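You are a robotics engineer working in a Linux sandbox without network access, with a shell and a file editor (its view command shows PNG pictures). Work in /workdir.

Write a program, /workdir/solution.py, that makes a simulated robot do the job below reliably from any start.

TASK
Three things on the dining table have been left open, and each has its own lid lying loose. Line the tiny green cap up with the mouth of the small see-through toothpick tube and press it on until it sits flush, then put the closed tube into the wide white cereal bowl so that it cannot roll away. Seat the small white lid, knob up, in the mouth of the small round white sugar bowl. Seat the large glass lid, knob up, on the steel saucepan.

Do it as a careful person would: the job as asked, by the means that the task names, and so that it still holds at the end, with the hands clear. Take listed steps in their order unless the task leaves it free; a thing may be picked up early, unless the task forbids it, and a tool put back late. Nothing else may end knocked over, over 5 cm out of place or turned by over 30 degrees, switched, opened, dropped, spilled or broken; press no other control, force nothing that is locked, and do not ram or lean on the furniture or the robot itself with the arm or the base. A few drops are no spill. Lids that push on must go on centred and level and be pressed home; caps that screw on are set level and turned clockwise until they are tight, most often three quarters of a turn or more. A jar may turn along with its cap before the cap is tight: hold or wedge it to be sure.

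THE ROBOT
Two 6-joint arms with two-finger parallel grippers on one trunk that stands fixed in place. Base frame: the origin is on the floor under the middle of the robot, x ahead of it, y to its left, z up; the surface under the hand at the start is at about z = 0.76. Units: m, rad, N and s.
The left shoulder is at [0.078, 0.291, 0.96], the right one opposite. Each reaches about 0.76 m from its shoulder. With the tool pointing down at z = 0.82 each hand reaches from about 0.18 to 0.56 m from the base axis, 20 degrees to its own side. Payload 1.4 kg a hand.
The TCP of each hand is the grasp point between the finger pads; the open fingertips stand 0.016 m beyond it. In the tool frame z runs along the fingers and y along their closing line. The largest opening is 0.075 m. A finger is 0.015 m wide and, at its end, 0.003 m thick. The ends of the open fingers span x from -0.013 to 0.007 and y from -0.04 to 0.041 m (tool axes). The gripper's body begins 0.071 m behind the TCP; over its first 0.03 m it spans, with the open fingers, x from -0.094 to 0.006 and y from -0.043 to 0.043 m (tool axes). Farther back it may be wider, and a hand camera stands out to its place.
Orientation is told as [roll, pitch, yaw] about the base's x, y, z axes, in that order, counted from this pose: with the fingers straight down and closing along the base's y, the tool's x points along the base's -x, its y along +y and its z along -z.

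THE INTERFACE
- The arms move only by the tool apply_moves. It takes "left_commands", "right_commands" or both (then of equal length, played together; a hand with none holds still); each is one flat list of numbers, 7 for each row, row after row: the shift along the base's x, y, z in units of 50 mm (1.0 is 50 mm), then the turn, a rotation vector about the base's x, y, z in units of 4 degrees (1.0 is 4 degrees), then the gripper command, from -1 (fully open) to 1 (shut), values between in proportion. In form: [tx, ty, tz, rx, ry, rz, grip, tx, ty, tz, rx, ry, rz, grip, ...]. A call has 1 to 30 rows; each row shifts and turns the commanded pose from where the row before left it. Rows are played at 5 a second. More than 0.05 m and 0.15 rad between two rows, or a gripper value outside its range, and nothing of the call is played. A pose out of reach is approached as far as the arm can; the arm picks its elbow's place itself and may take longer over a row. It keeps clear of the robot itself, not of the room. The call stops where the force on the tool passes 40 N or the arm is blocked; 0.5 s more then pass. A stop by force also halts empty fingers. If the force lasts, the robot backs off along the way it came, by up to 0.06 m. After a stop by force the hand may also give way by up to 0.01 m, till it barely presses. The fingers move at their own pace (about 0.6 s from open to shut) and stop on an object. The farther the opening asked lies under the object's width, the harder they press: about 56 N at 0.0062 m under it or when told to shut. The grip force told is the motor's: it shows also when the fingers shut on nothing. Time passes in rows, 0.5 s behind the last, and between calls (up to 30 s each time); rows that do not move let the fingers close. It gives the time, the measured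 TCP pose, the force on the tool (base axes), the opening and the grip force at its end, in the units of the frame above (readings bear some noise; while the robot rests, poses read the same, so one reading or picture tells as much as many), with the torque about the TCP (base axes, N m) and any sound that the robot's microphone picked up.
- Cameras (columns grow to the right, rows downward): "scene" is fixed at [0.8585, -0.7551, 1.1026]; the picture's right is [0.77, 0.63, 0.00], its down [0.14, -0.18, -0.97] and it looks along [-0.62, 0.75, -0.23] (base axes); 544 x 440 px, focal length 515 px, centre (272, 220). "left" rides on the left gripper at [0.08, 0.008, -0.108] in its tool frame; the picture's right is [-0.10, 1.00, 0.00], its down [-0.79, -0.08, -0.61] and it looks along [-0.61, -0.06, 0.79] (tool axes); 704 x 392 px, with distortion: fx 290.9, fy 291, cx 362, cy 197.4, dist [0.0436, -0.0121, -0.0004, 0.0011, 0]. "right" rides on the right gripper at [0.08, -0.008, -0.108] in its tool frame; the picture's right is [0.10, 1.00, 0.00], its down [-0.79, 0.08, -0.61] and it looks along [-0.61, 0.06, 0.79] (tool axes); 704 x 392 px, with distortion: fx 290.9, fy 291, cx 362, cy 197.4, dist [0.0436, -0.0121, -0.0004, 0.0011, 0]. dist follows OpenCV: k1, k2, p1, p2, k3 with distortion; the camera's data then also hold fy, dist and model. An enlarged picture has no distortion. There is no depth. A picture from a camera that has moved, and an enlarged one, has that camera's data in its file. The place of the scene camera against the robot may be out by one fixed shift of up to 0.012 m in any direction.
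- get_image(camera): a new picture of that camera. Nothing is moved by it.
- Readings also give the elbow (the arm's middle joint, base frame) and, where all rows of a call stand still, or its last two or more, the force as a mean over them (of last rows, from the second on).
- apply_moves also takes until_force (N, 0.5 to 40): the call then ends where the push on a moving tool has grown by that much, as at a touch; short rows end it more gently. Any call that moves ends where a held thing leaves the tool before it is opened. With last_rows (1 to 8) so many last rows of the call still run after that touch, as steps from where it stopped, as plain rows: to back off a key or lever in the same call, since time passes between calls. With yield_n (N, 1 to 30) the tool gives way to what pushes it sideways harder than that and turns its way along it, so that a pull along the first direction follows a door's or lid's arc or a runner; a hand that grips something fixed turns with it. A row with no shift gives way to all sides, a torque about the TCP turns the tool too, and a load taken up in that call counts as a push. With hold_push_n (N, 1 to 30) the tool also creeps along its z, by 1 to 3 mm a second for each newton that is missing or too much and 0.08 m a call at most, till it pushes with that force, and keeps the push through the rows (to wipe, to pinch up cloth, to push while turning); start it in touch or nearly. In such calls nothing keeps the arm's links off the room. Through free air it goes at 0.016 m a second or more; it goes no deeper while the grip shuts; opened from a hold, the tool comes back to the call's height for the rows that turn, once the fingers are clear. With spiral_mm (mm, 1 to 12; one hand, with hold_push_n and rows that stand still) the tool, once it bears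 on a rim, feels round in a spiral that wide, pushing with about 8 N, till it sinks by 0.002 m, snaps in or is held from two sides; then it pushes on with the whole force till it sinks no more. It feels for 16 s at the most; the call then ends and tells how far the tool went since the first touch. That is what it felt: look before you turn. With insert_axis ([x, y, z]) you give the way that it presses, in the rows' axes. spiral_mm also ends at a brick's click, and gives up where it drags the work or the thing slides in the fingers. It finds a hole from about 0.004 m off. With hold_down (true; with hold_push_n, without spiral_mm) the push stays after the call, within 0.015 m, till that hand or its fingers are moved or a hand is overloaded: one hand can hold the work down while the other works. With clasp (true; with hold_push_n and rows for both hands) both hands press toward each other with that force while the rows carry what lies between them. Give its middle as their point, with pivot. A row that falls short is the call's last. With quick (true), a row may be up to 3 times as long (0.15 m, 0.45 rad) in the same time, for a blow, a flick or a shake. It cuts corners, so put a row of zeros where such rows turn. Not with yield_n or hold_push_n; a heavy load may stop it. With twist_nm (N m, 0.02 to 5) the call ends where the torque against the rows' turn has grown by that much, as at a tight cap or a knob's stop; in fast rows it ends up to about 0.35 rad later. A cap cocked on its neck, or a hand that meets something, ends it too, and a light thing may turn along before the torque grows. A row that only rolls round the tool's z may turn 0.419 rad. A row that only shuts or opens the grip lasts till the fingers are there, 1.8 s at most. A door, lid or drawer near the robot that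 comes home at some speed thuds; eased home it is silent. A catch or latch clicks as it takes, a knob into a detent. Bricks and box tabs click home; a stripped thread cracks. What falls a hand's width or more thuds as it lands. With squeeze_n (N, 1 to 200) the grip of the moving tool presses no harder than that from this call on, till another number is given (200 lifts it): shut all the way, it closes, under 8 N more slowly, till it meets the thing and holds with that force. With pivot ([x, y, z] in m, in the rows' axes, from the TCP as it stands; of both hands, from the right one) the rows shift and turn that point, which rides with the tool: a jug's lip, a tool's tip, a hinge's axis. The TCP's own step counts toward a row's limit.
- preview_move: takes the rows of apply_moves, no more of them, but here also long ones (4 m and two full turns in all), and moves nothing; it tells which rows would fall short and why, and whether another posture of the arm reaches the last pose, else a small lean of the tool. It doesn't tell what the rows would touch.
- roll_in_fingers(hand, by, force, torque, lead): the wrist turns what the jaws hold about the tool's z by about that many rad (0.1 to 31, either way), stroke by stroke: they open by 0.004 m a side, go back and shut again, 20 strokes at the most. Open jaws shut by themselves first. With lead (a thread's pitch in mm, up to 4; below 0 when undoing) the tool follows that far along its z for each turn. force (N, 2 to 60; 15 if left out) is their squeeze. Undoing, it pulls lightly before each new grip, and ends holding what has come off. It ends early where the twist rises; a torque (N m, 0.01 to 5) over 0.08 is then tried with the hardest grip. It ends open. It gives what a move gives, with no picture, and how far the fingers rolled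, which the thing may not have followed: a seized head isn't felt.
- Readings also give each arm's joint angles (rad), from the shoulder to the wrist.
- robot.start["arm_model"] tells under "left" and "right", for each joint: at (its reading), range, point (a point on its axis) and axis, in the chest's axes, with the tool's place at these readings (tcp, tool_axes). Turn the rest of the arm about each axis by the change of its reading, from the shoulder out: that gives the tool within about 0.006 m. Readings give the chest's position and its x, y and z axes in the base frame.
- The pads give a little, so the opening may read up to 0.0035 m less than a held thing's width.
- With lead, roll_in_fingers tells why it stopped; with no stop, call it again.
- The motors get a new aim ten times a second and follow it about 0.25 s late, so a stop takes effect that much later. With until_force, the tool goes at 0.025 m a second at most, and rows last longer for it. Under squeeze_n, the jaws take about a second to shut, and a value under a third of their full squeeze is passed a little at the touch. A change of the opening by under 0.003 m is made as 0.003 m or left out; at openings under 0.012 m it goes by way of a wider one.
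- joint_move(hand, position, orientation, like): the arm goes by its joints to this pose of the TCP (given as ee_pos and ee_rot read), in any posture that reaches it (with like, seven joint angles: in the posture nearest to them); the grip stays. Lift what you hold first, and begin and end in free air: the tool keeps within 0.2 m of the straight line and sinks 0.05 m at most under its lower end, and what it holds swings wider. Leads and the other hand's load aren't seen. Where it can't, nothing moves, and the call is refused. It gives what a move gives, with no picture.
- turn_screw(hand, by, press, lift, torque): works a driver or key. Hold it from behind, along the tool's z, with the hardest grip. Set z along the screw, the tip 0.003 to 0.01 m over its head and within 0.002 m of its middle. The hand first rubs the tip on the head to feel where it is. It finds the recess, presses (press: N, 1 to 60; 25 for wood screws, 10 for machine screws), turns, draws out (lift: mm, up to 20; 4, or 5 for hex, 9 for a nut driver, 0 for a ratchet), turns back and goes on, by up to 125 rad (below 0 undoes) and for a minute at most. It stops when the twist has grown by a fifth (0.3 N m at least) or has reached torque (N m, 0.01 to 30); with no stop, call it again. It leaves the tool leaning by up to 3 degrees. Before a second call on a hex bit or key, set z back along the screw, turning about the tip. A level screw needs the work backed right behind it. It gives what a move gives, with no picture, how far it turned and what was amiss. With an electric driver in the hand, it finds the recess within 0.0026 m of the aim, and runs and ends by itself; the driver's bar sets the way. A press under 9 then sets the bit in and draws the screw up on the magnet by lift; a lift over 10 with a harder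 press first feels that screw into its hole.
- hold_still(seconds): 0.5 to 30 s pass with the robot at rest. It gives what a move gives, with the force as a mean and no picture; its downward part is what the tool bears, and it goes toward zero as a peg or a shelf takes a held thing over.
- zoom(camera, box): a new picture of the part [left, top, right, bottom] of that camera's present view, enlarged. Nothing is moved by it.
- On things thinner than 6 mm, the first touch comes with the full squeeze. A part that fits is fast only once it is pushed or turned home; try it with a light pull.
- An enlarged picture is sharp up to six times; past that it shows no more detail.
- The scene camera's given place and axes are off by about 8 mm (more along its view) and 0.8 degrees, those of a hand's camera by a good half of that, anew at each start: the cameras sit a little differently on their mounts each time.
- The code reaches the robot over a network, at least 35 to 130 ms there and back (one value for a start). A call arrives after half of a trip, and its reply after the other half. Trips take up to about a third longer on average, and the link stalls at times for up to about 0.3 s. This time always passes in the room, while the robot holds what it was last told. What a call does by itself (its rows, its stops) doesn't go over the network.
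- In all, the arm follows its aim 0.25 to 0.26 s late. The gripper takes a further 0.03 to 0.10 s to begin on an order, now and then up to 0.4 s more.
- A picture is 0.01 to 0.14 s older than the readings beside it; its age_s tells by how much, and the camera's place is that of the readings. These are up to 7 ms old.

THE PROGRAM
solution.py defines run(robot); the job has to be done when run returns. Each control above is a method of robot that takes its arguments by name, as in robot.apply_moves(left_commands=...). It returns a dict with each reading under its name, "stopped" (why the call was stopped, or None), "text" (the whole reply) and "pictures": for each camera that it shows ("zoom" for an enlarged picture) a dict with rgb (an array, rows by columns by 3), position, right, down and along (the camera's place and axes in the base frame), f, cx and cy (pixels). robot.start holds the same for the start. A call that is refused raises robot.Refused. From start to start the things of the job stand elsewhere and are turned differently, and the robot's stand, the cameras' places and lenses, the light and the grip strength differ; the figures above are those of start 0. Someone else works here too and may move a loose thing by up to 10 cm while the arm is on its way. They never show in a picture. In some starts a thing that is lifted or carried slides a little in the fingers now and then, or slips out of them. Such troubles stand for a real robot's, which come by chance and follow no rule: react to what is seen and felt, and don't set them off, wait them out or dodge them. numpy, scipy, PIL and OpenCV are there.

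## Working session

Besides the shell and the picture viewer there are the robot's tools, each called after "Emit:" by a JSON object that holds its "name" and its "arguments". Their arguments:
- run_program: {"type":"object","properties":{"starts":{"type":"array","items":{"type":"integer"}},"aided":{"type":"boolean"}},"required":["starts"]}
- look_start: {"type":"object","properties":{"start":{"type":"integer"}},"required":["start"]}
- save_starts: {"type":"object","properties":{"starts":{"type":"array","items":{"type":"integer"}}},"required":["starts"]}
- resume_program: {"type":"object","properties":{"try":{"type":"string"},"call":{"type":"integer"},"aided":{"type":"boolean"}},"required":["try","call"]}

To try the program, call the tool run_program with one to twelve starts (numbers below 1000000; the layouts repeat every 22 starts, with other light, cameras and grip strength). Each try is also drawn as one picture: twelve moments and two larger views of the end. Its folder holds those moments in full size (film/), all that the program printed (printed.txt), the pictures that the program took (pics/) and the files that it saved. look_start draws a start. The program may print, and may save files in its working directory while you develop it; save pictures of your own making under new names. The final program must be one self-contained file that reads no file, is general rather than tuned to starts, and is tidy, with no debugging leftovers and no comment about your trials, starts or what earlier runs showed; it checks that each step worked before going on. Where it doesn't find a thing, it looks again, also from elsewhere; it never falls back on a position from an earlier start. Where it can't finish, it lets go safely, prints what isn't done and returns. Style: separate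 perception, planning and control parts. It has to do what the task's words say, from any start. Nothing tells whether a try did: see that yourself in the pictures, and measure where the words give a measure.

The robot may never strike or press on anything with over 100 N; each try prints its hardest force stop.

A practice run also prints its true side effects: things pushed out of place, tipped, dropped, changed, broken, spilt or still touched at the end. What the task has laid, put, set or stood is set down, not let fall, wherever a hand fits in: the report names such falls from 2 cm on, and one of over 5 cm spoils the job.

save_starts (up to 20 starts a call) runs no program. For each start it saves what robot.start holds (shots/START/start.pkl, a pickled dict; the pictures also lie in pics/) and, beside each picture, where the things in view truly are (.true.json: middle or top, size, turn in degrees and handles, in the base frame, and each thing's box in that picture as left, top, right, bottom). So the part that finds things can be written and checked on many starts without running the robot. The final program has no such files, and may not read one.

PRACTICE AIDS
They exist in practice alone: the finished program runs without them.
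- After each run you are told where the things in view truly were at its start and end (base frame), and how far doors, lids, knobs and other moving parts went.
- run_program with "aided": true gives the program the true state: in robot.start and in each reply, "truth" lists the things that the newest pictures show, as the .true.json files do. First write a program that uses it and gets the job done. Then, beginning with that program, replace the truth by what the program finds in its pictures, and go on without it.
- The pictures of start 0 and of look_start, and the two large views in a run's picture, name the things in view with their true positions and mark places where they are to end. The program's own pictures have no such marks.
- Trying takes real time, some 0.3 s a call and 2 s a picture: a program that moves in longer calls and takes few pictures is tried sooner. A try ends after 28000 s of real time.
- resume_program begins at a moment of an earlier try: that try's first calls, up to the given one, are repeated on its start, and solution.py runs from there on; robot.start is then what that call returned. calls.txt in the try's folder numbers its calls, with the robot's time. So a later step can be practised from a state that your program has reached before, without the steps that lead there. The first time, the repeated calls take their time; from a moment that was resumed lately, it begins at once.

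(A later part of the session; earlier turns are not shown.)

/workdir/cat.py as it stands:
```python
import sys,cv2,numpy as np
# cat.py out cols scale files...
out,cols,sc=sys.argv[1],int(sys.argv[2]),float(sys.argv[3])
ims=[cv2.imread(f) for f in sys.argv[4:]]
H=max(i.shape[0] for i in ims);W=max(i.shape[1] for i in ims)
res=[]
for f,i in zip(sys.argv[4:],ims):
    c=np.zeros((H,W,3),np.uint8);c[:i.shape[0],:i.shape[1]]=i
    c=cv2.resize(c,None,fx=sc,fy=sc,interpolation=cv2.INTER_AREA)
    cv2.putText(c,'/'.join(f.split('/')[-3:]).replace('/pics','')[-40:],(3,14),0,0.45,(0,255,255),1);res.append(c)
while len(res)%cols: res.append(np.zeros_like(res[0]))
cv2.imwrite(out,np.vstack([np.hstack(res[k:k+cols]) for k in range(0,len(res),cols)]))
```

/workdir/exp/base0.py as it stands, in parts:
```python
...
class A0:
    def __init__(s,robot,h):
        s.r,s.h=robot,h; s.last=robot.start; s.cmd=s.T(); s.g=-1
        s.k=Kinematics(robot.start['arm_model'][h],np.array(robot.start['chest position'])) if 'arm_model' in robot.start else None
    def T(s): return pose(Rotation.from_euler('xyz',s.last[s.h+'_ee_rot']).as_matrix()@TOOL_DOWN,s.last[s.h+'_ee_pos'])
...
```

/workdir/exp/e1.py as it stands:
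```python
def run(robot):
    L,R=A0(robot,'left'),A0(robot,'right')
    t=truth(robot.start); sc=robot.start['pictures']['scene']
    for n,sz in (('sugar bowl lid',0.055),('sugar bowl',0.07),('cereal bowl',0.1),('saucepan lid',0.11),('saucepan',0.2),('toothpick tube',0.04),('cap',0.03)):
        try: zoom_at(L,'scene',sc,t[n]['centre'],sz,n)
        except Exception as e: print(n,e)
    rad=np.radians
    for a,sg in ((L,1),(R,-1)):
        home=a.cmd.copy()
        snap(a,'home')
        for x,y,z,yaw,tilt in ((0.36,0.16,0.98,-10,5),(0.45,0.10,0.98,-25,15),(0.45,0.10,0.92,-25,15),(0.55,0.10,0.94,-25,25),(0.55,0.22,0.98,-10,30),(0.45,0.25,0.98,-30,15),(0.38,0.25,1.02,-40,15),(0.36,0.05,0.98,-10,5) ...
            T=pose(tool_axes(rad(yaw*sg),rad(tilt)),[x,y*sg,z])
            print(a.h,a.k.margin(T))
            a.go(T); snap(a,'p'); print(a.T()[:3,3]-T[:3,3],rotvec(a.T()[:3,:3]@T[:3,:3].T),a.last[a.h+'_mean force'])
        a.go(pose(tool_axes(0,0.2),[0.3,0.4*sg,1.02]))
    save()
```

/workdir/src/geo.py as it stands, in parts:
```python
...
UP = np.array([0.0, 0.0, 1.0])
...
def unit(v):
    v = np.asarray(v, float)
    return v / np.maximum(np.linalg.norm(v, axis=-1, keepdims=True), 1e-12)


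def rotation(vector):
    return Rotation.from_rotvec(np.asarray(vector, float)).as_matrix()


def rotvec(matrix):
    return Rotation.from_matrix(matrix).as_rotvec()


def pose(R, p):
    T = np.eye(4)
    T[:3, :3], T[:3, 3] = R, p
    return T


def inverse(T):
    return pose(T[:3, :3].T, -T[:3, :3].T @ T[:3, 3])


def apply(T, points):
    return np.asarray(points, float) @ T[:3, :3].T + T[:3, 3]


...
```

View /workdir/v/a.png

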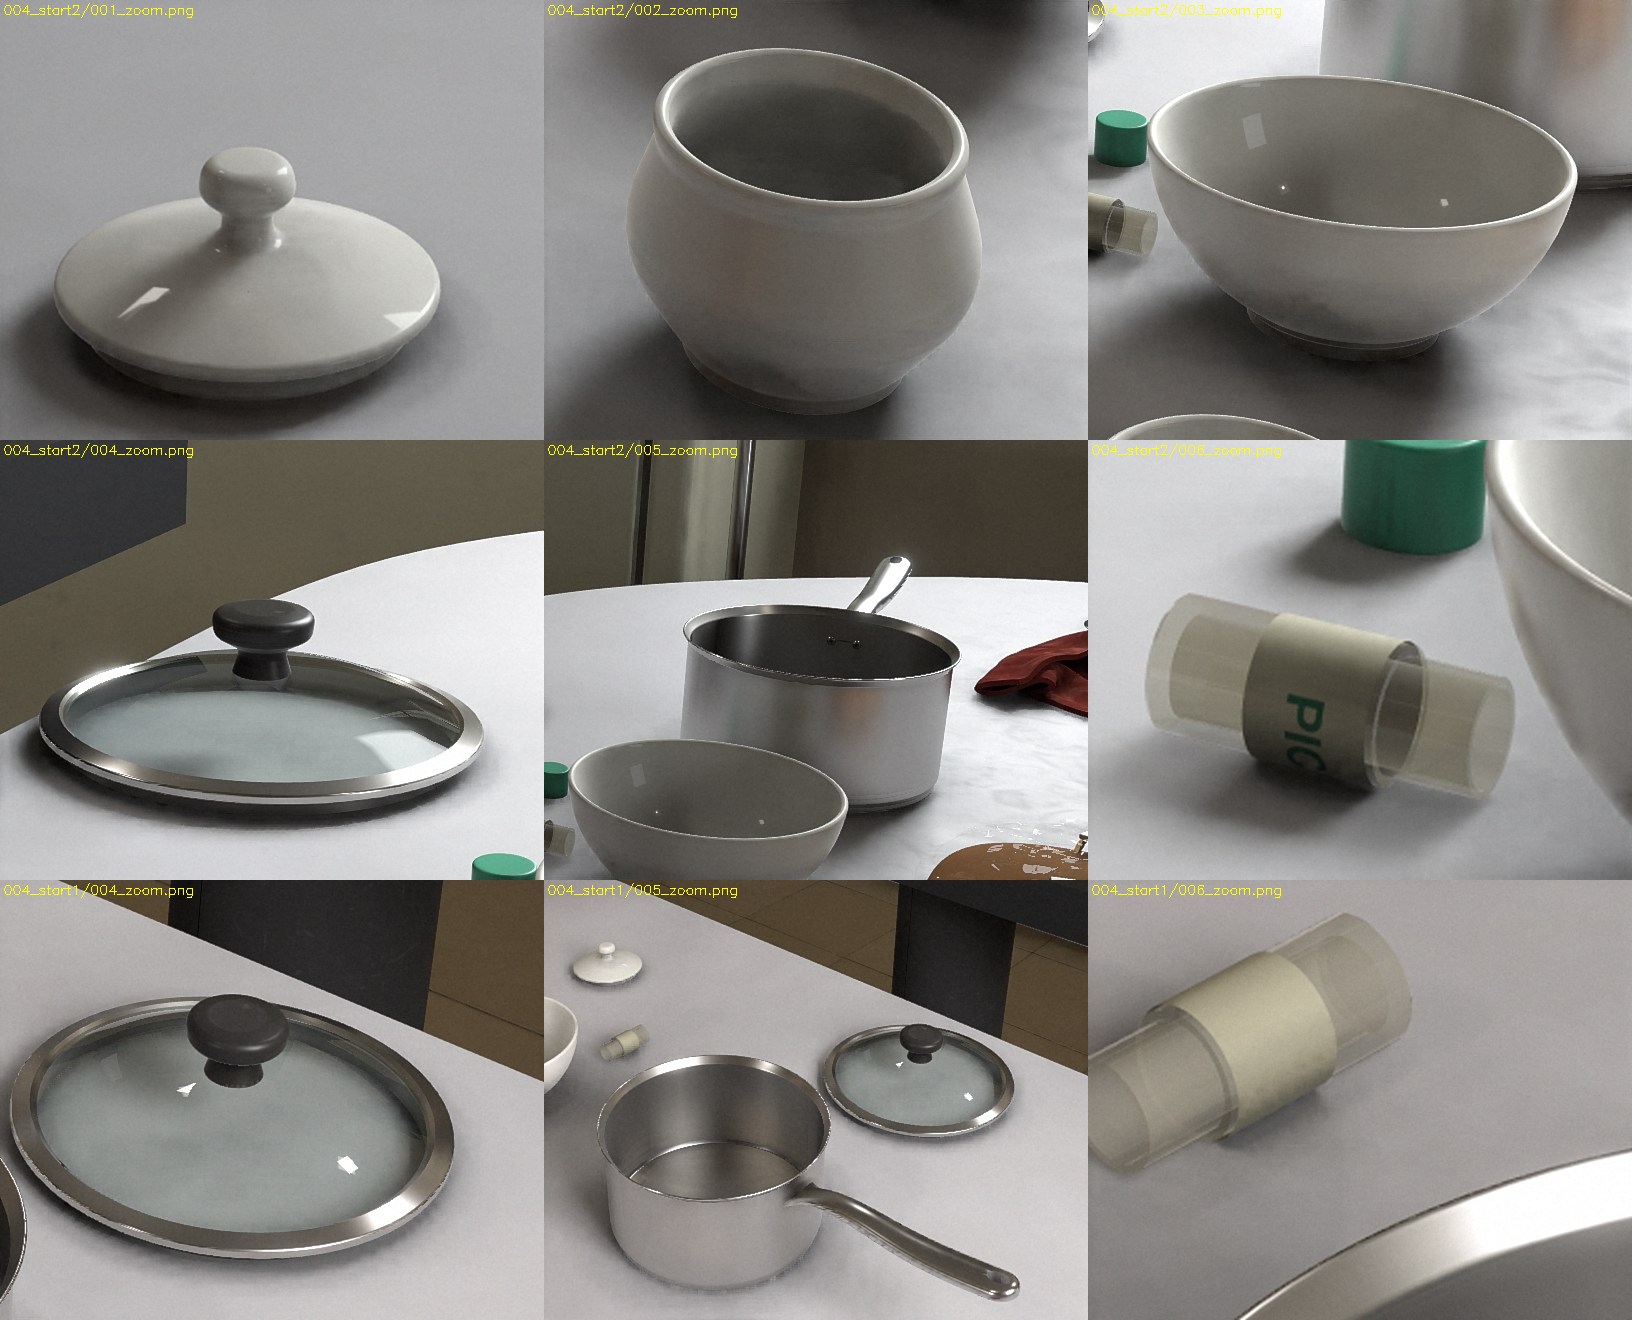

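```bash
cd /workdir; B=runs/004_start9/pics; ls $B | grep png | sed -n '11,40p' | tr '\n' ' '; python3 cat.py v/a.png 3 0.85 $(ls $B/*left.png | sed -n '3,11p') $(ls $B/*right.png | sed -n '3,5p')
```

```text
008_left.png 010_left.png 012_left.png 015_left.png 017_left.png 019_left.png 022_left.png 024_left.png 026_left.png 029_left.png 031_left.png 033_left.png 036_right.png 038_right.png 040_right.png 043_right.png 045_right.png 047_right.png 050_right.png 052_right.png 054_right.png 057_right.png 059_right.png 061_right.png 
```

View /workdir/v/a.png

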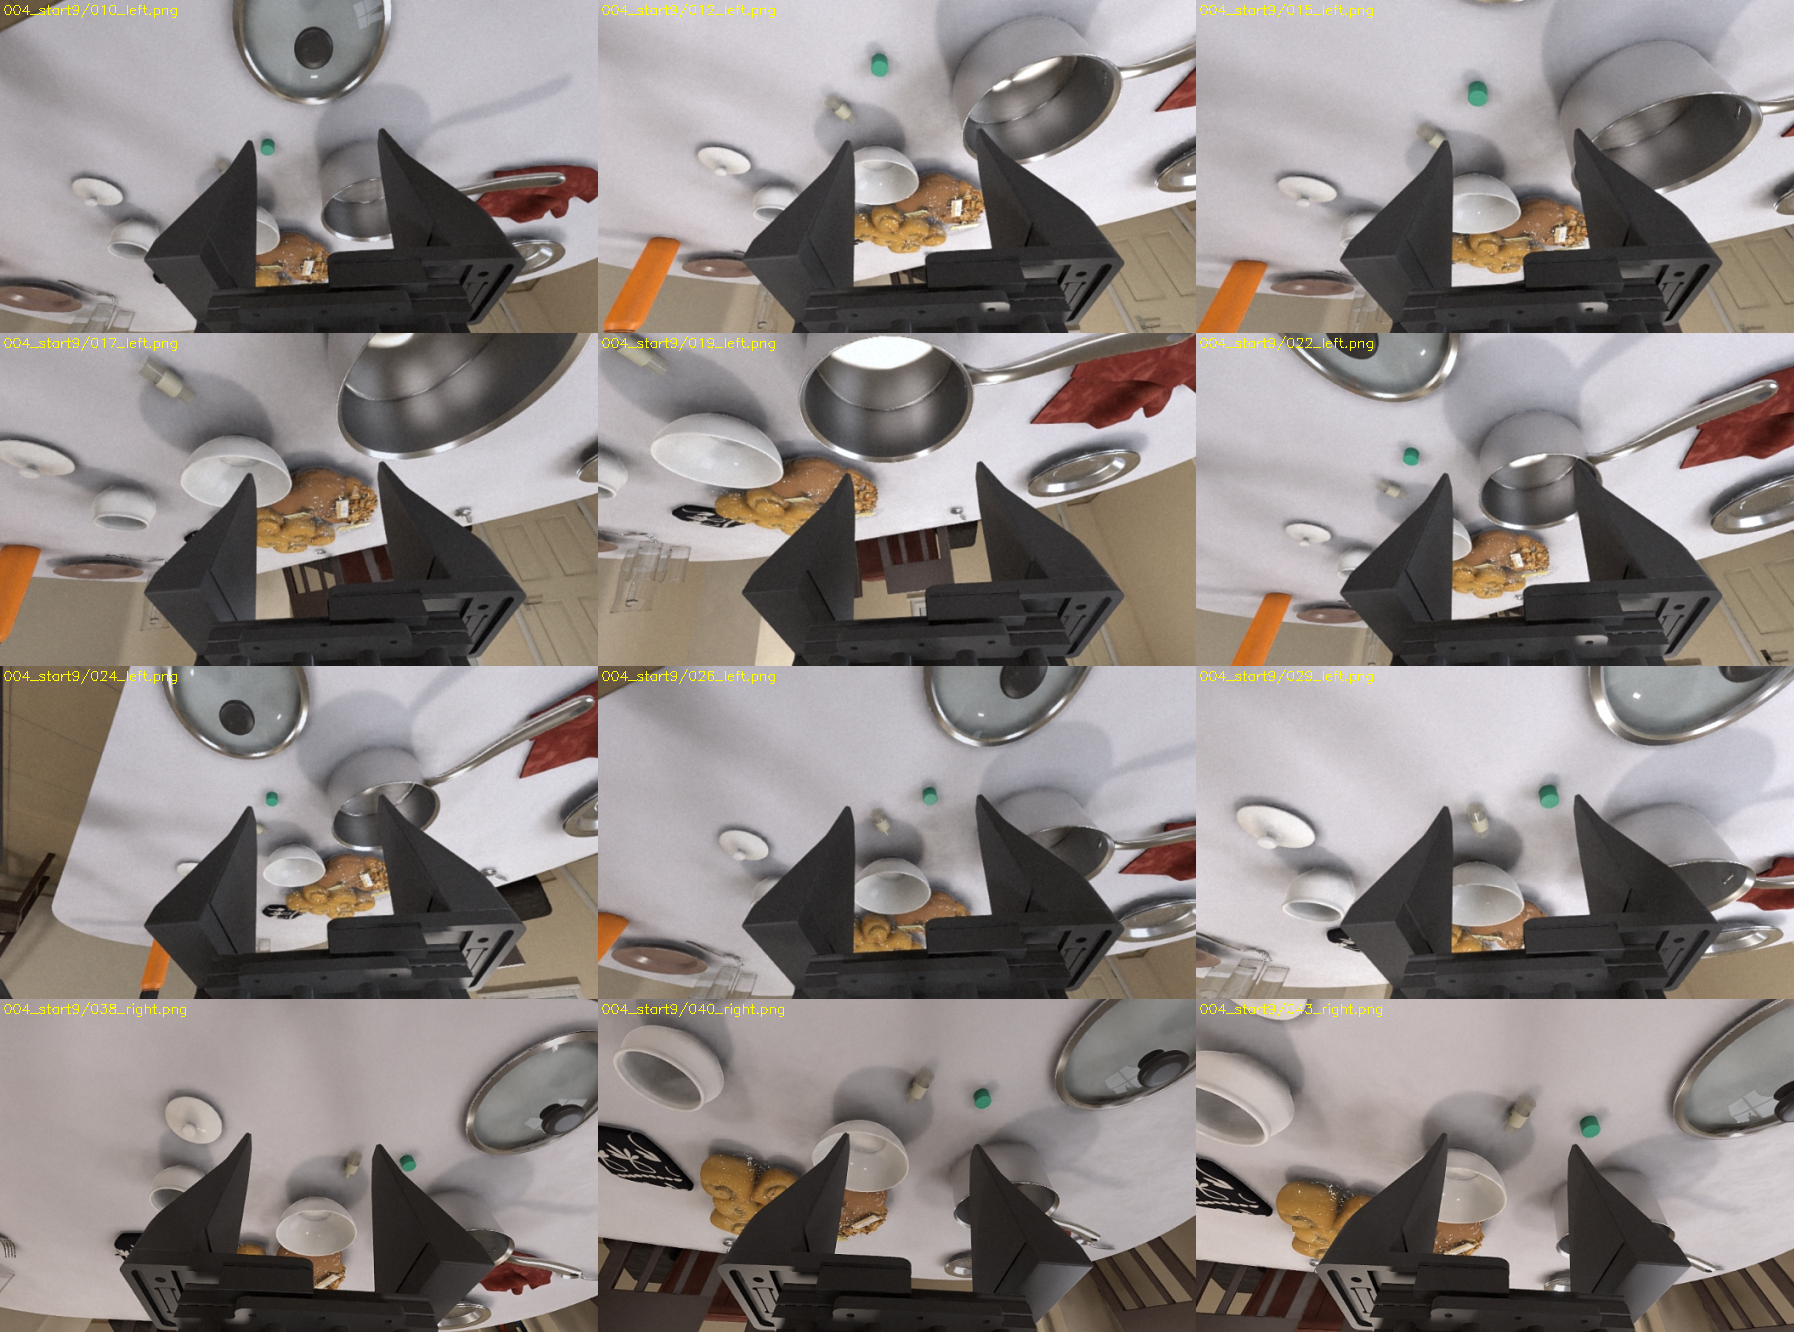

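```bash
cd /workdir; cat > src/vis0.py <<'E'


def upright(position, axis=UP):
    """A pose at `position` whose z runs along `axis`."""
    z = unit(axis)
    x = unit(np.cross([0, 1, 0] if abs(z[1]) < 0.9 else [1, 0, 0], z))
    return pose(np.column_stack([x, np.cross(z, x), z]), position)


class Shape:
    """A solid of revolution about z. `profile` is its half section (r, z in mm), counter-clockwise;
    a third entry marks a corner that shows as a line from every side."""

    GRID = 0.0005

    def __init__(self, profile, clear=False):
        self.rz = np.array([p[:2] for p in profile], float) / 1000
        self.crease = np.array([len(p) > 2 for p in profile])
        self.radius, self.height = self.rz.max(axis=0)
        self.clear = clear
        self.step = np.diff(self.rz, axis=0)
        self.normal = unit(self.step[:, ::-1] * [1, -1])
        solid = np.zeros((int(self.height / self.GRID) + 4, int(self.radius / self.GRID) + 3), np.uint8)
        cv2.fillPoly(solid, [np.round((self.rz / self.GRID + [0, 1]) * 16).astype(np.int32)], 1, shift=4)
        self.solid = solid.astype(bool)

    def contains(self, points):
        column = np.round(np.hypot(points[..., 0], points[..., 1]) / self.GRID).astype(int)
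        row = np.round(points[..., 2] / self.GRID).astype(int) + 1
        return self.solid[np.clip(row, 0, len(self.solid) - 1), np.minimum(column, self.solid.shape[1] - 1)]

    def contour(self, eye, count=120):
        """Points and tangents of the lines seen from `eye` (all in the shape's frame)."""
        distance, bearing = np.hypot(eye[0], eye[1]) + 1e-9, np.arctan2(eye[1], eye[0])
        spacing = 2 * np.pi * self.radius / count * 2
        level = ((self.normal * self.rz[:-1]).sum(1) - self.normal[:, 1] * eye[2]) / distance
        places, angles, along = [], [], []
        for i in range(1, len(self.rz) - 1):
            n = max(8, int(2 * np.pi * self.rz[i, 0] / spacing) * 2)
            theta = (np.arange(n) + 0.5) * 2 * np.pi / n
            before, after = (self.normal[k, 0] * np.cos(theta) > level[k] for k in (i - 1, i))
            convex = self.step[i - 1, 0] * self.step[i, 1] > self.step[i - 1, 1] * self.step[i, 0]
            theta = theta[(before | after | self.clear) if self.crease[i] else (before != after) & convex]
            places.append(np.full(len(theta), float(i))), angles.append(theta), along.append(np.zeros(len(theta), bool))
        for i in np.nonzero(np.abs(level) < np.abs(self.normal[:, 0]))[0]:
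            n = int(round(np.linalg.norm(self.step[i]) / spacing * 2))
            for theta in np.arccos(level[i] / self.normal[i, 0]) * np.array([1, -1]):
                places.append(i + (np.arange(n) + 0.5) / max(n, 1)), angles.append(np.full(n, theta)), along.append(np.ones(n, bool))
        place, theta, along = np.concatenate(places), np.concatenate(angles) + bearing, np.concatenate(along)
        i = place.astype(int)
        rz = self.rz[i] + (place - i)[:, None] * self.step[i]
        out = np.column_stack([np.cos(theta), np.sin(theta), np.zeros(len(theta))])
        points = rz[:, :1] * out + rz[:, 1:] * UP
        tangents = np.where(along[:, None], unit(self.step[i, :1] * out + self.step[i, 1:] * UP), np.cross(UP, out))
        if self.clear:
            return points, tangents, place
        normal = np.where(along[:, None], self.normal[i], unit(self.normal[i] + self.normal[i - 1]))
        start = points + 3 * self.GRID * (normal[:, :1] * out + normal[:, 1:] * UP)
        reach = np.linspace(0.001, 2.2 * self.radius, 90)[None, :, None]
        seen = ~self.contains(start[:, None] + reach * unit(eye - start)[:, None]).any(axis=1)
        return points[seen], tangents[seen], place[seen]


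class View:
    """One picture without distortion, with its camera's pose."""

    def __init__(self, picture, T=None):
        rgb = np.ascontiguousarray(picture["rgb"], np.uint8)
        self.f = np.array([picture["f"], picture.get("fy", picture["f"])], float)
        self.centre = np.array([picture["cx"], picture["cy"]], float) - 0.5
        self.free = np.ones(rgb.shape[:2], np.uint8)
        if picture.get("dist") is not None:
            K = np.array([[self.f[0], 0, self.centre[0]], [0, self.f[1], self.centre[1]], [0, 0, 1]])
            maps = cv2.initUndistortRectifyMap(K, np.array(picture["dist"], float), None, K, rgb.shape[1::-1], cv2.CV_32FC1)
            rgb = cv2.remap(rgb, *maps, cv2.INTER_CUBIC, borderMode=cv2.BORDER_REPLICATE)
            self.free = cv2.remap(self.free, *maps, cv2.INTER_NEAREST)
        self.rgb = rgb
        self.T = camera_pose(picture) if T is None else T
        self.lab = cv2.cvtColor(rgb.astype(np.float32) / 255, cv2.COLOR_RGB2Lab)
        self.smooth = cv2.GaussianBlur(self.lab, (0, 0), 0.7)

    @property
    def eye(self):
        return self.T[:3, 3]

    def project(self, points):
        local = (np.asarray(points, float) - self.eye) @ self.T[:3, :3]
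        return local[..., :2] / np.maximum(local[..., 2:], 1e-3) * self.f + self.centre

    def rays(self, pixels):
        xy = (np.asarray(pixels, float) - self.centre) / self.f
        return unit(np.concatenate([xy, np.ones_like(xy[..., :1])], axis=-1) @ self.T[:3, :3].T)

    def on_level(self, pixels, z):
        rays = self.rays(pixels)
        return self.eye + rays * (z - self.eye[2]) / np.minimum(rays[..., 2:], -1e-3)

    def sample(self, image, pixels):
        flat = np.clip(pixels, -10, 5000).astype(np.float32).reshape(len(pixels), -1, 2)
        values = cv2.remap(image, flat, None, cv2.INTER_LINEAR)
        return values.reshape(pixels.shape[:-1] + image.shape[2:])

    def shows(self, pixels):
        """Which pixels lie in the picture, off the robot's own hand."""
        u, v = np.moveaxis(np.round(np.clip(pixels, -10, 5000)).astype(int), -1, 0)
        rows, columns = self.free.shape
        inside = (u >= 3) & (v >= 3) & (u < columns - 3) & (v < rows - 3)
        return inside & (self.free[np.clip(v, 0, rows - 1), np.clip(u, 0, columns - 1)] > 0)


def camera_pose(picture):
    u, _, vt = np.linalg.svd(np.column_stack([picture["right"], picture["down"], picture["along"]]))
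    return pose(u @ vt, picture["position"])


def edge_offsets(view, points, tangents, spread):
    """For contour points: which are in sight, how far (px) the picture's edge lies along their normal,
    its strength (0..1), and how many px the point moves that way per metre."""
    pixels = view.project(points)
    keep = view.shows(pixels)
    pixels, points = pixels[keep], points[keep]
    if not len(points):
        return keep, np.zeros(0), np.zeros(0), np.zeros((0, 3))
    tangent = unit(view.project(points + 1e-4 * tangents[keep]) - pixels)
    normal = tangent[:, ::-1] * [1, -1]
    steps = np.arange(-int(2.5 * spread) - 3, int(2.5 * spread) + 4)
    line = pixels[:, None] + steps[None, :, None] * normal[:, None]
    colour = sum(view.sample(view.smooth, line + side * tangent[:, None]) for side in (-2, -1, 0, 1, 2)) / 5
    slope = np.linalg.norm(colour[:, 2:] - colour[:, :-2], axis=2) * (view.shows(line[:, 2:]) & view.shows(line[:, :-2]))
    left, middle, right = slope[:, :-2], slope[:, 1:-1], slope[:, 2:]
    offset = steps[2:-2] + np.clip(0.5 * (right - left) / np.maximum(2 * middle - left - right, 1e-6), -0.5, 0.5)
    strength = ((middle > left) & (middle >= right)) * middle ** 2 / (middle ** 2 + 3.0 ** 2)
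    best = np.argmax(strength * (middle + 1) ** 0.15 * np.exp(-0.5 * (offset / spread) ** 2), axis=1)
    rows = np.arange(len(points))
    gain = np.stack([((view.project(points + 1e-4 * e) - pixels) * normal).sum(1) for e in np.eye(3)], axis=1) / 1e-4
    return keep, offset[rows, best], strength[rows, best], gain
E
cat > dev.py <<'E'
import pickle,sys,glob,os
np=None
exec(open('/workdir/src/geo.py').read()); exec(open('/workdir/src/vis0.py').read())
np.set_printoptions(precision=4,suppress=True,linewidth=200)
def truthd(tr): return {('cap' if t['name']=='lid' and t['size'][0]<0.03 else t['name']):t for t in tr}
def true_pose(t):
    n=t['name']; c=np.array(t['centre'],float)
    if n=='saucepan': c[1]-=0.083
    if n=='toothpick tube': return upright(c*[1,1,0]+[-0.025,0,0.7705],[1,0,0])
    return upright([c[0],c[1],0.76])
def wcont(view,shape,T,count=120):
    P,t,pl=shape.contour(apply(inverse(T),view.eye),count); return apply(T,P),t@T[:3,:3].T,pl
def draw(view,items,sc=1,count=120):
    im=cv2.resize(view.rgb[:,:,::-1].copy(),None,fx=sc,fy=sc,interpolation=cv2.INTER_CUBIC)
    for it in items:
        P,_,_=wcont(view,it[0],it[1],count)
        for u in view.project(P):
            if abs(u).max()<3000: cv2.circle(im,tuple(np.round(((u+0.5)*sc-0.5)*16).astype(int)),10,it[2] if len(it)>2 else (0,0,255),-1,cv2.LINE_AA,4)
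    return im
def mont(ims,cols,out='/workdir/v/a.png'):
    H=max(i.shape[0] for i in ims);W=max(i.shape[1] for i in ims)
    res=[cv2.copyMakeBorder(i,0,H-i.shape[0],0,W-i.shape[1],0) for i in ims]
    while len(res)%cols: res.append(np.zeros_like(res[0]))
    cv2.imwrite(out,np.vstack([np.hstack(res[k:k+cols]) for k in range(0,len(res),cols)]))
PROF={
'sugar bowl lid':[(0,0),(33,0,1),(33,7.5),(38,7.5),(39,9.3),(38,11),(30,15),(20,18.5),(8,21),(5.3,23.5),(5.3,26),(8.7,27.7),(9.8,31),(8.9,34.3),(5.5,35.8),(0,36)],
'sugar bowl':[(0,0),(29,0),(30,3),(30.5,7),(38,15),(43,25),(44.5,34),(43,45),(38,57),(37.5,59.5),(39,62),(38.3,64.2),(36.5,65),(34.8,64.2),(34.3,62),(35,57),(41,34),(28,10),(0,8)],
'cereal bowl':[(0,0),(33,0),(33.5,6),(45,13),(57,25),(67,41),(73,57),(75,66),(74.5,67.6),(73,68),(71.7,67),(70,57),(64,42),(54,27),(42,16),(25,9),(0,7)],
'saucepan lid':[(0,0),(79,0,1),(79,9),(89,9),(90,11),(88.5,13,1),(80,15,1),(60,24),(35,31),(12,34,1),(10,44),(18,45),(21,49),(21,53),(18.5,57),(10,58),(0,58)],
'saucepan':[(0,0),(77,0),(81,4),(82,12),(82,82),(88.5,85),(89,86.3),(88,87,1),(81,84,1),(80.5,8),(75,4),(0,4)],
'cap':[(0,0),(11,0,1),(11,17),(10,18,1),(0,18)],
'toothpick tube':[(0,0),(10.2,0,1),(10.2,15),(10.5,15,1),(10.5,32,1),(10.2,32),(10.2,35,1),(8.3,35),(8.3,50,1),(0,50)],
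}
E
cat > t2.py <<'E'
exec(open('dev.py').read())
import json
names=sys.argv[1].split(',')
logs=[pickle.load(open(f'runs/004_start{s}/log.pkl','rb')) for s in (1,2,6,9)]
def fit(view,shape,T,spreads,sig_rot=0.012):
    T0=T.copy()
    for sp in spreads:
        P,t,pl=wcont(view,shape,T,200)
        k,e,s,g=edge_offsets(view,P,t,sp)
        c=T[:3,3]; J=np.hstack([g,np.cross(P[k]-c,g)])
        x=np.zeros(6); pr=np.array([1/0.03]*3+[1/sig_rot]*3)**2*20
        x0=np.r_[T0[:3,3]-c,rotvec(T0[:3,:3]@T[:3,:3].T)]
        for _ in range(3):
            w=s/(1+((e-J@x)/(0.5*sp))**2)/max(1,sp/2)**2
            x=np.linalg.solve((J.T*w)@J+np.diag(pr),(J.T*w)@e+pr*x0)
        T=pose(rotation(x[3:])@T[:3,:3],c+x[:3])
    return T,np.mean(s*np.exp(-0.5*(e/1.0)**2))
def init(view,shape,T):
    best=None
    Pp,t,_=wcont(view,shape,T,120); d=np.linalg.norm(T[:3,3]-view.eye)
    g=cv2.GaussianBlur(view.lab[...,0],(0,0),1.5); gx,gy=cv2.Sobel(g,-1,1,0),cv2.Sobel(g,-1,0,1)
    m=np.hypot(gx,gy)+1e-6; s=m**2/(m**2+8**2); c2=cv2.GaussianBlur(s*(gx*gx-gy*gy)/m**2,(0,0),2); s2=cv2.GaussianBlur(s*2*gx*gy/m**2,(0,0),2)
    px=view.project(Pp); tt=unit(view.project(Pp+1e-4*t)-px); a=np.arctan2(tt[:,1],tt[:,0])+np.pi/2
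    R=int(0.035*view.f[0]/d); offs=np.stack(np.meshgrid(np.arange(-R,R,3),np.arange(-R,R,3)),-1).reshape(-1,2)
    sc=np.concatenate([(view.sample(c2,px[None]+o[:,None])*np.cos(2*a)+view.sample(s2,px[None]+o[:,None])*np.sin(2*a)).mean(1) for o in np.array_split(offs,len(offs)//5000+1)])
    o=offs[sc.argmax()]*d/view.f[0]
    T=T.copy(); T[:3,3]+=view.T[:3,:2]@o; return T
ims=[]
for n in names:
    prof=[list(p) for p in PROF[n]]; p0=np.array([p[:2] for p in prof],float)
    data=[]
    for log in logs:
        for r in log:
            if r['tag']==n:
                v=View(r['pic']); sh=Shape(prof,n=='toothpick tube'); T=init(v,sh,true_pose(truthd(r['truth'])[n]))
                T,q=fit(v,sh,T,[6,6,4,4,3,2]); 
                if q>0.12: data.append([v,T])
    R0=p0[:,0].max();H0=p0[:,1].max()
    for it in range(12):
        sh=Shape(prof,n=='toothpick tube'); m=len(prof); A=np.zeros((2*m,2*m)); b=np.zeros(2*m); qs=[]
        sp=4 if it<5 else 2
        for dv in data:
            v=dv[0]; T,q=fit(v,sh,dv[1],[sp],0.003); dv[1]=T; qs.append(q)
            P,t,pl=wcont(v,sh,T,300); k,e,s,g=edge_offsets(v,P,t,sp); P=P[k]; pl=pl[k]
            ax=T[:3,2]; rad=P-T[:3,3]; rad=unit(rad-np.outer(rad@ax,ax))
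            J=np.zeros((len(P),2*m)); i=pl.astype(int); fr=pl-i; rows=np.arange(len(P))
            for ii,ww in ((i,1-fr),(i+1,fr)):
                J[rows,2*ii]+=ww*(g*rad).sum(1)/1000; J[rows,2*ii+1]+=ww*(g@ax)/1000
            w=s/(1+(e/(0.5*sp))**2); A+=(J.T*w)@J; b+=(J.T*w)@e
        cur=np.array([p[:2] for p in prof],float)
        D=np.kron(np.diff(np.eye(m),axis=0),np.eye(2)); Pr=3*np.eye(2*m)+30*D.T@D
        x=np.linalg.solve(A+Pr+20*np.eye(2*m),b+Pr@(p0-cur).ravel()).reshape(-1,2)
        cur+=x; cur[[0,-1],0]=0; cur[:,1]-=cur[1,1]; cur[0,1]=0; cur*=R0/cur[:,0].max()
        for p,c in zip(prof,cur): p[:2]=c
    print(n,np.round(qs,2)); print([tuple(round(float(x),1) if j<2 else x for j,x in enumerate(p)) for p in prof])
    for v,T in data[:3]: ims.append(draw(v,[(Shape(prof,n=='toothpick tube'),T)],1.1))
    while len(ims)%3: ims.append(ims[-1]*0)
mont(ims,3)
E
python3 t2.py "sugar bowl lid,sugar bowl,cereal bowl"
```

```text
sugar bowl lid [0.67 0.74 0.65 0.63]
[(0.0, 0.0), (32.9, 0.0, 1), (33.3, 7.3), (38.8, 7.0), (39.0, 8.8), (38.1, 10.1), (29.9, 14.1), (19.9, 17.9), (7.9, 20.6), (5.2, 23.3), (5.3, 26.1), (8.9, 27.8), (9.8, 30.9), (8.6, 34.2), (5.4, 35.9), (0.0, 36.1)]
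sugar bowl [0.57 0.67 0.65 0.67]
[(0.0, 0.0), (28.7, 0.0), (29.9, 2.9), (31.0, 6.5), (37.8, 15.0), (43.0, 24.8), (44.5, 33.6), (42.4, 44.3), (38.1, 56.5), (37.7, 59.0), (39.0, 61.5), (38.6, 63.8), (37.1, 65.0), (35.5, 64.6), (34.5, 62.4), (34.8, 57.2), (40.9, 34.2), (27.9, 10.1), (0.0, 8.1)]
cereal bowl [0.8  0.7  0.74 0.7 ]
[(0.0, 0.0), (33.9, 0.0), (34.2, 6.3), (45.6, 13.7), (58.0, 25.3), (68.1, 41.2), (73.6, 57.4), (75.0, 66.9), (74.3, 68.8), (73.2, 68.9), (72.1, 67.7), (70.2, 57.6), (64.2, 42.5), (54.1, 27.4), (42.1, 16.3), (25.1, 9.3), (0.0, 7.3)]
```

View /workdir/v/a.png

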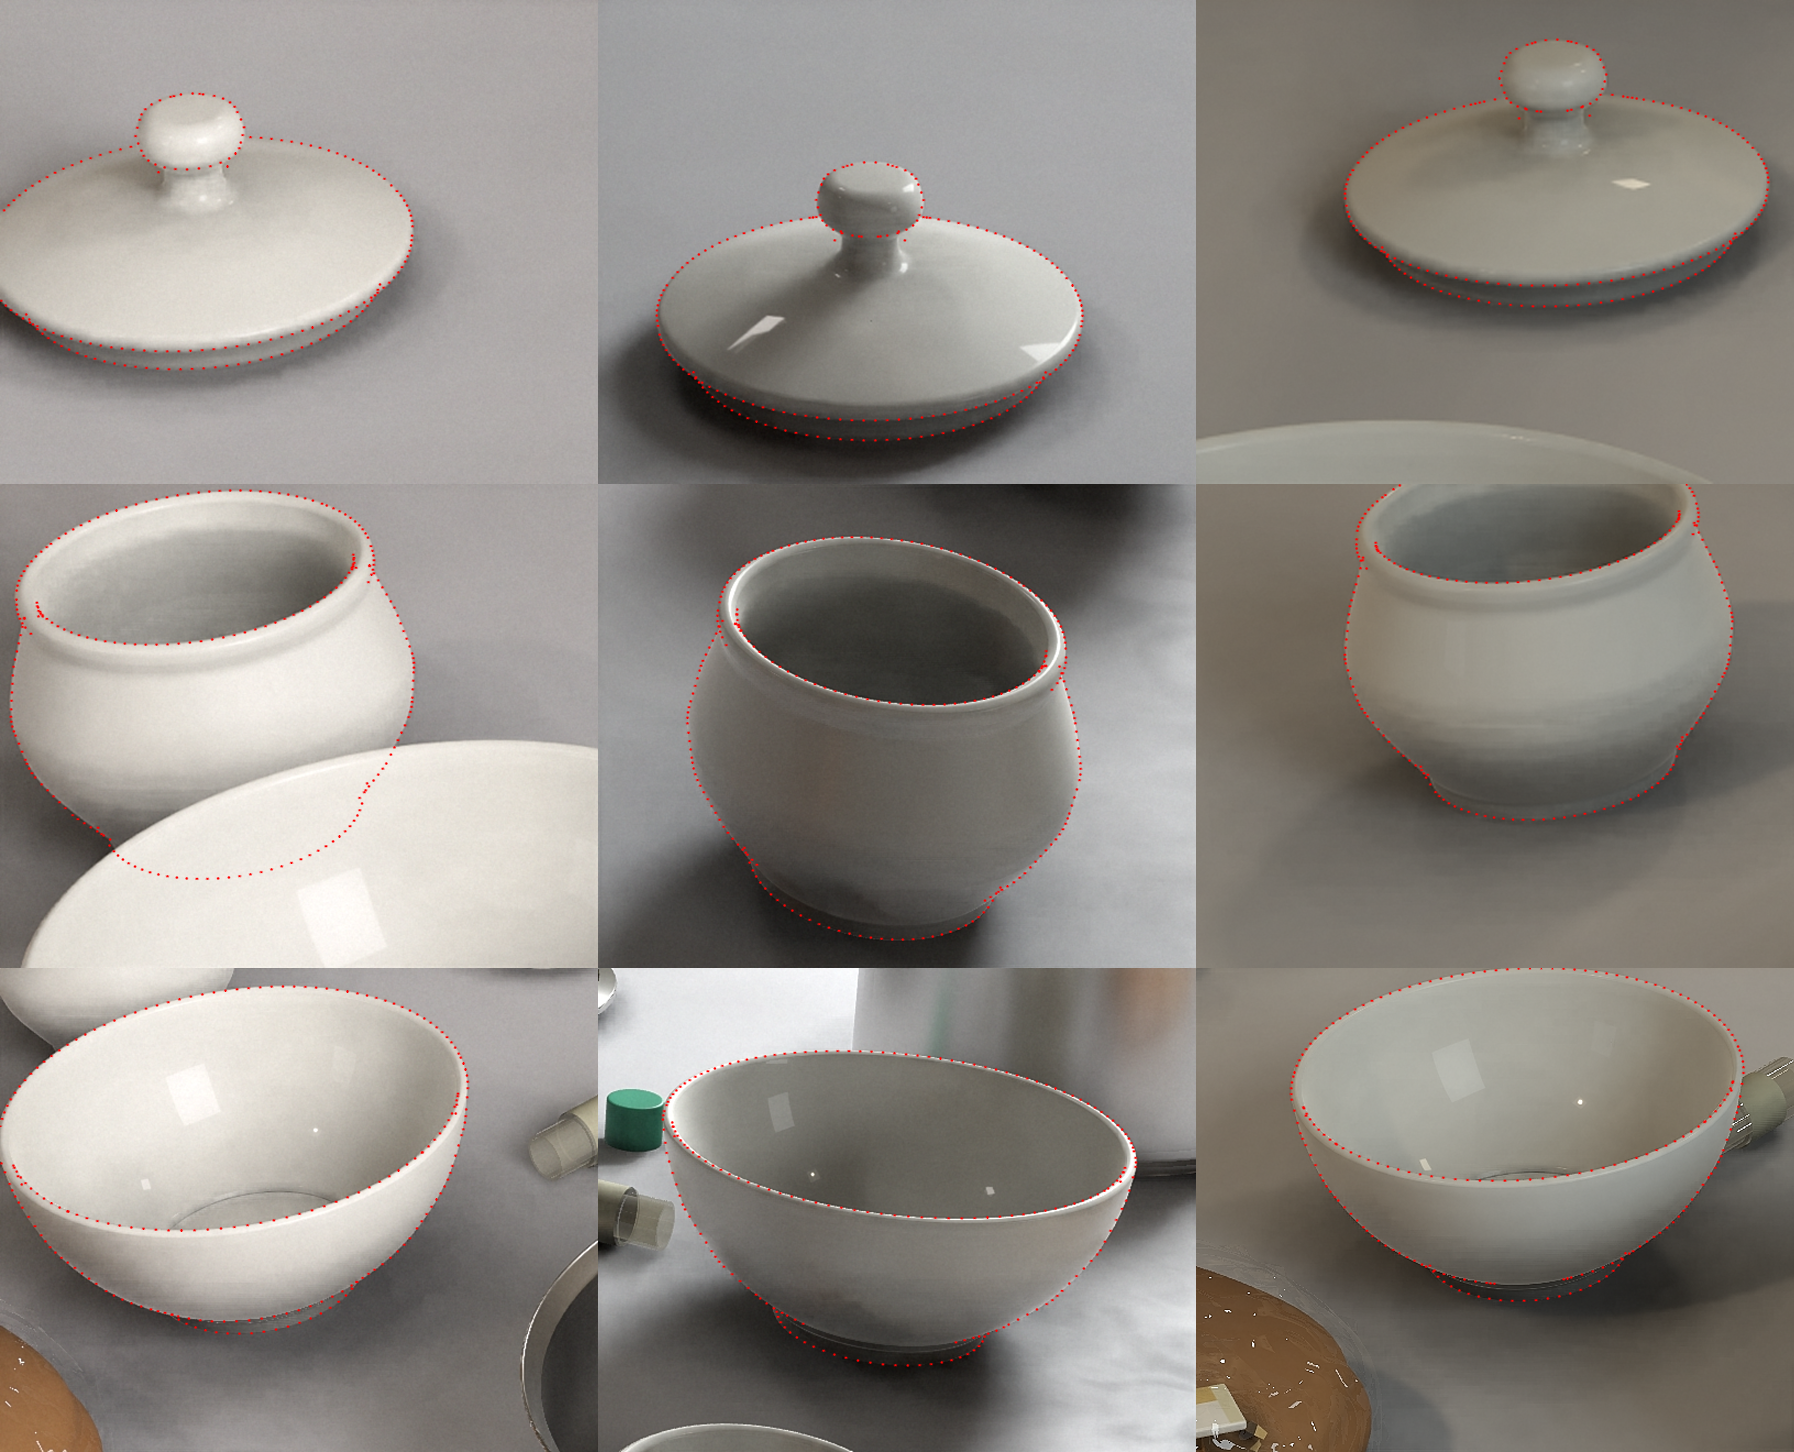

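```bash
cd /workdir; sed -i 's/mont(ims,3)/mont([cv2.resize(i,None,fx=0.85,fy=0.85,interpolation=cv2.INTER_AREA) for i in ims],3)/' t2.py; python3 t2.py "saucepan lid,saucepan,toothpick tube,cap"
```

```text
saucepan lid [0.79 0.76 0.58 0.51]
[(0.0, 0.0), (79.3, 0.0, 1), (79.5, 8.8), (89.7, 8.6), (90.0, 10.3), (89.5, 12.0, 1), (81.8, 14.7, 1), (61.0, 23.1), (35.4, 30.0), (11.9, 32.8, 1), (9.3, 43.8), (16.7, 45.8), (20.0, 49.9), (20.5, 53.9), (18.6, 57.8), (10.1, 58.7), (0.0, 58.6)]
saucepan [0.69 0.69 0.71 0.72]
[(0.0, 0.0), (79.1, 0.0), (84.4, 3.7), (85.1, 12.4), (84.2, 83.3), (88.8, 87.1), (89.0, 88.5), (88.7, 89.4, 1), (83.4, 84.3, 1), (82.2, 8.2), (76.1, 4.1), (0.0, 4.1)]
toothpick tube [0.36 0.36 0.18]
[(0.0, 0.0), (10.0, 0.0, 1), (10.3, 15.0), (10.5, 15.0, 1), (10.4, 31.2, 1), (10.3, 31.1), (10.2, 33.9, 1), (8.4, 33.9), (8.3, 48.7, 1), (0.0, 48.8)]
cap [0.71 0.72]
[(0.0, 0.0), (11.0, 0.0, 1), (11.0, 17.0), (10.4, 17.6, 1), (0.0, 17.6)]
```

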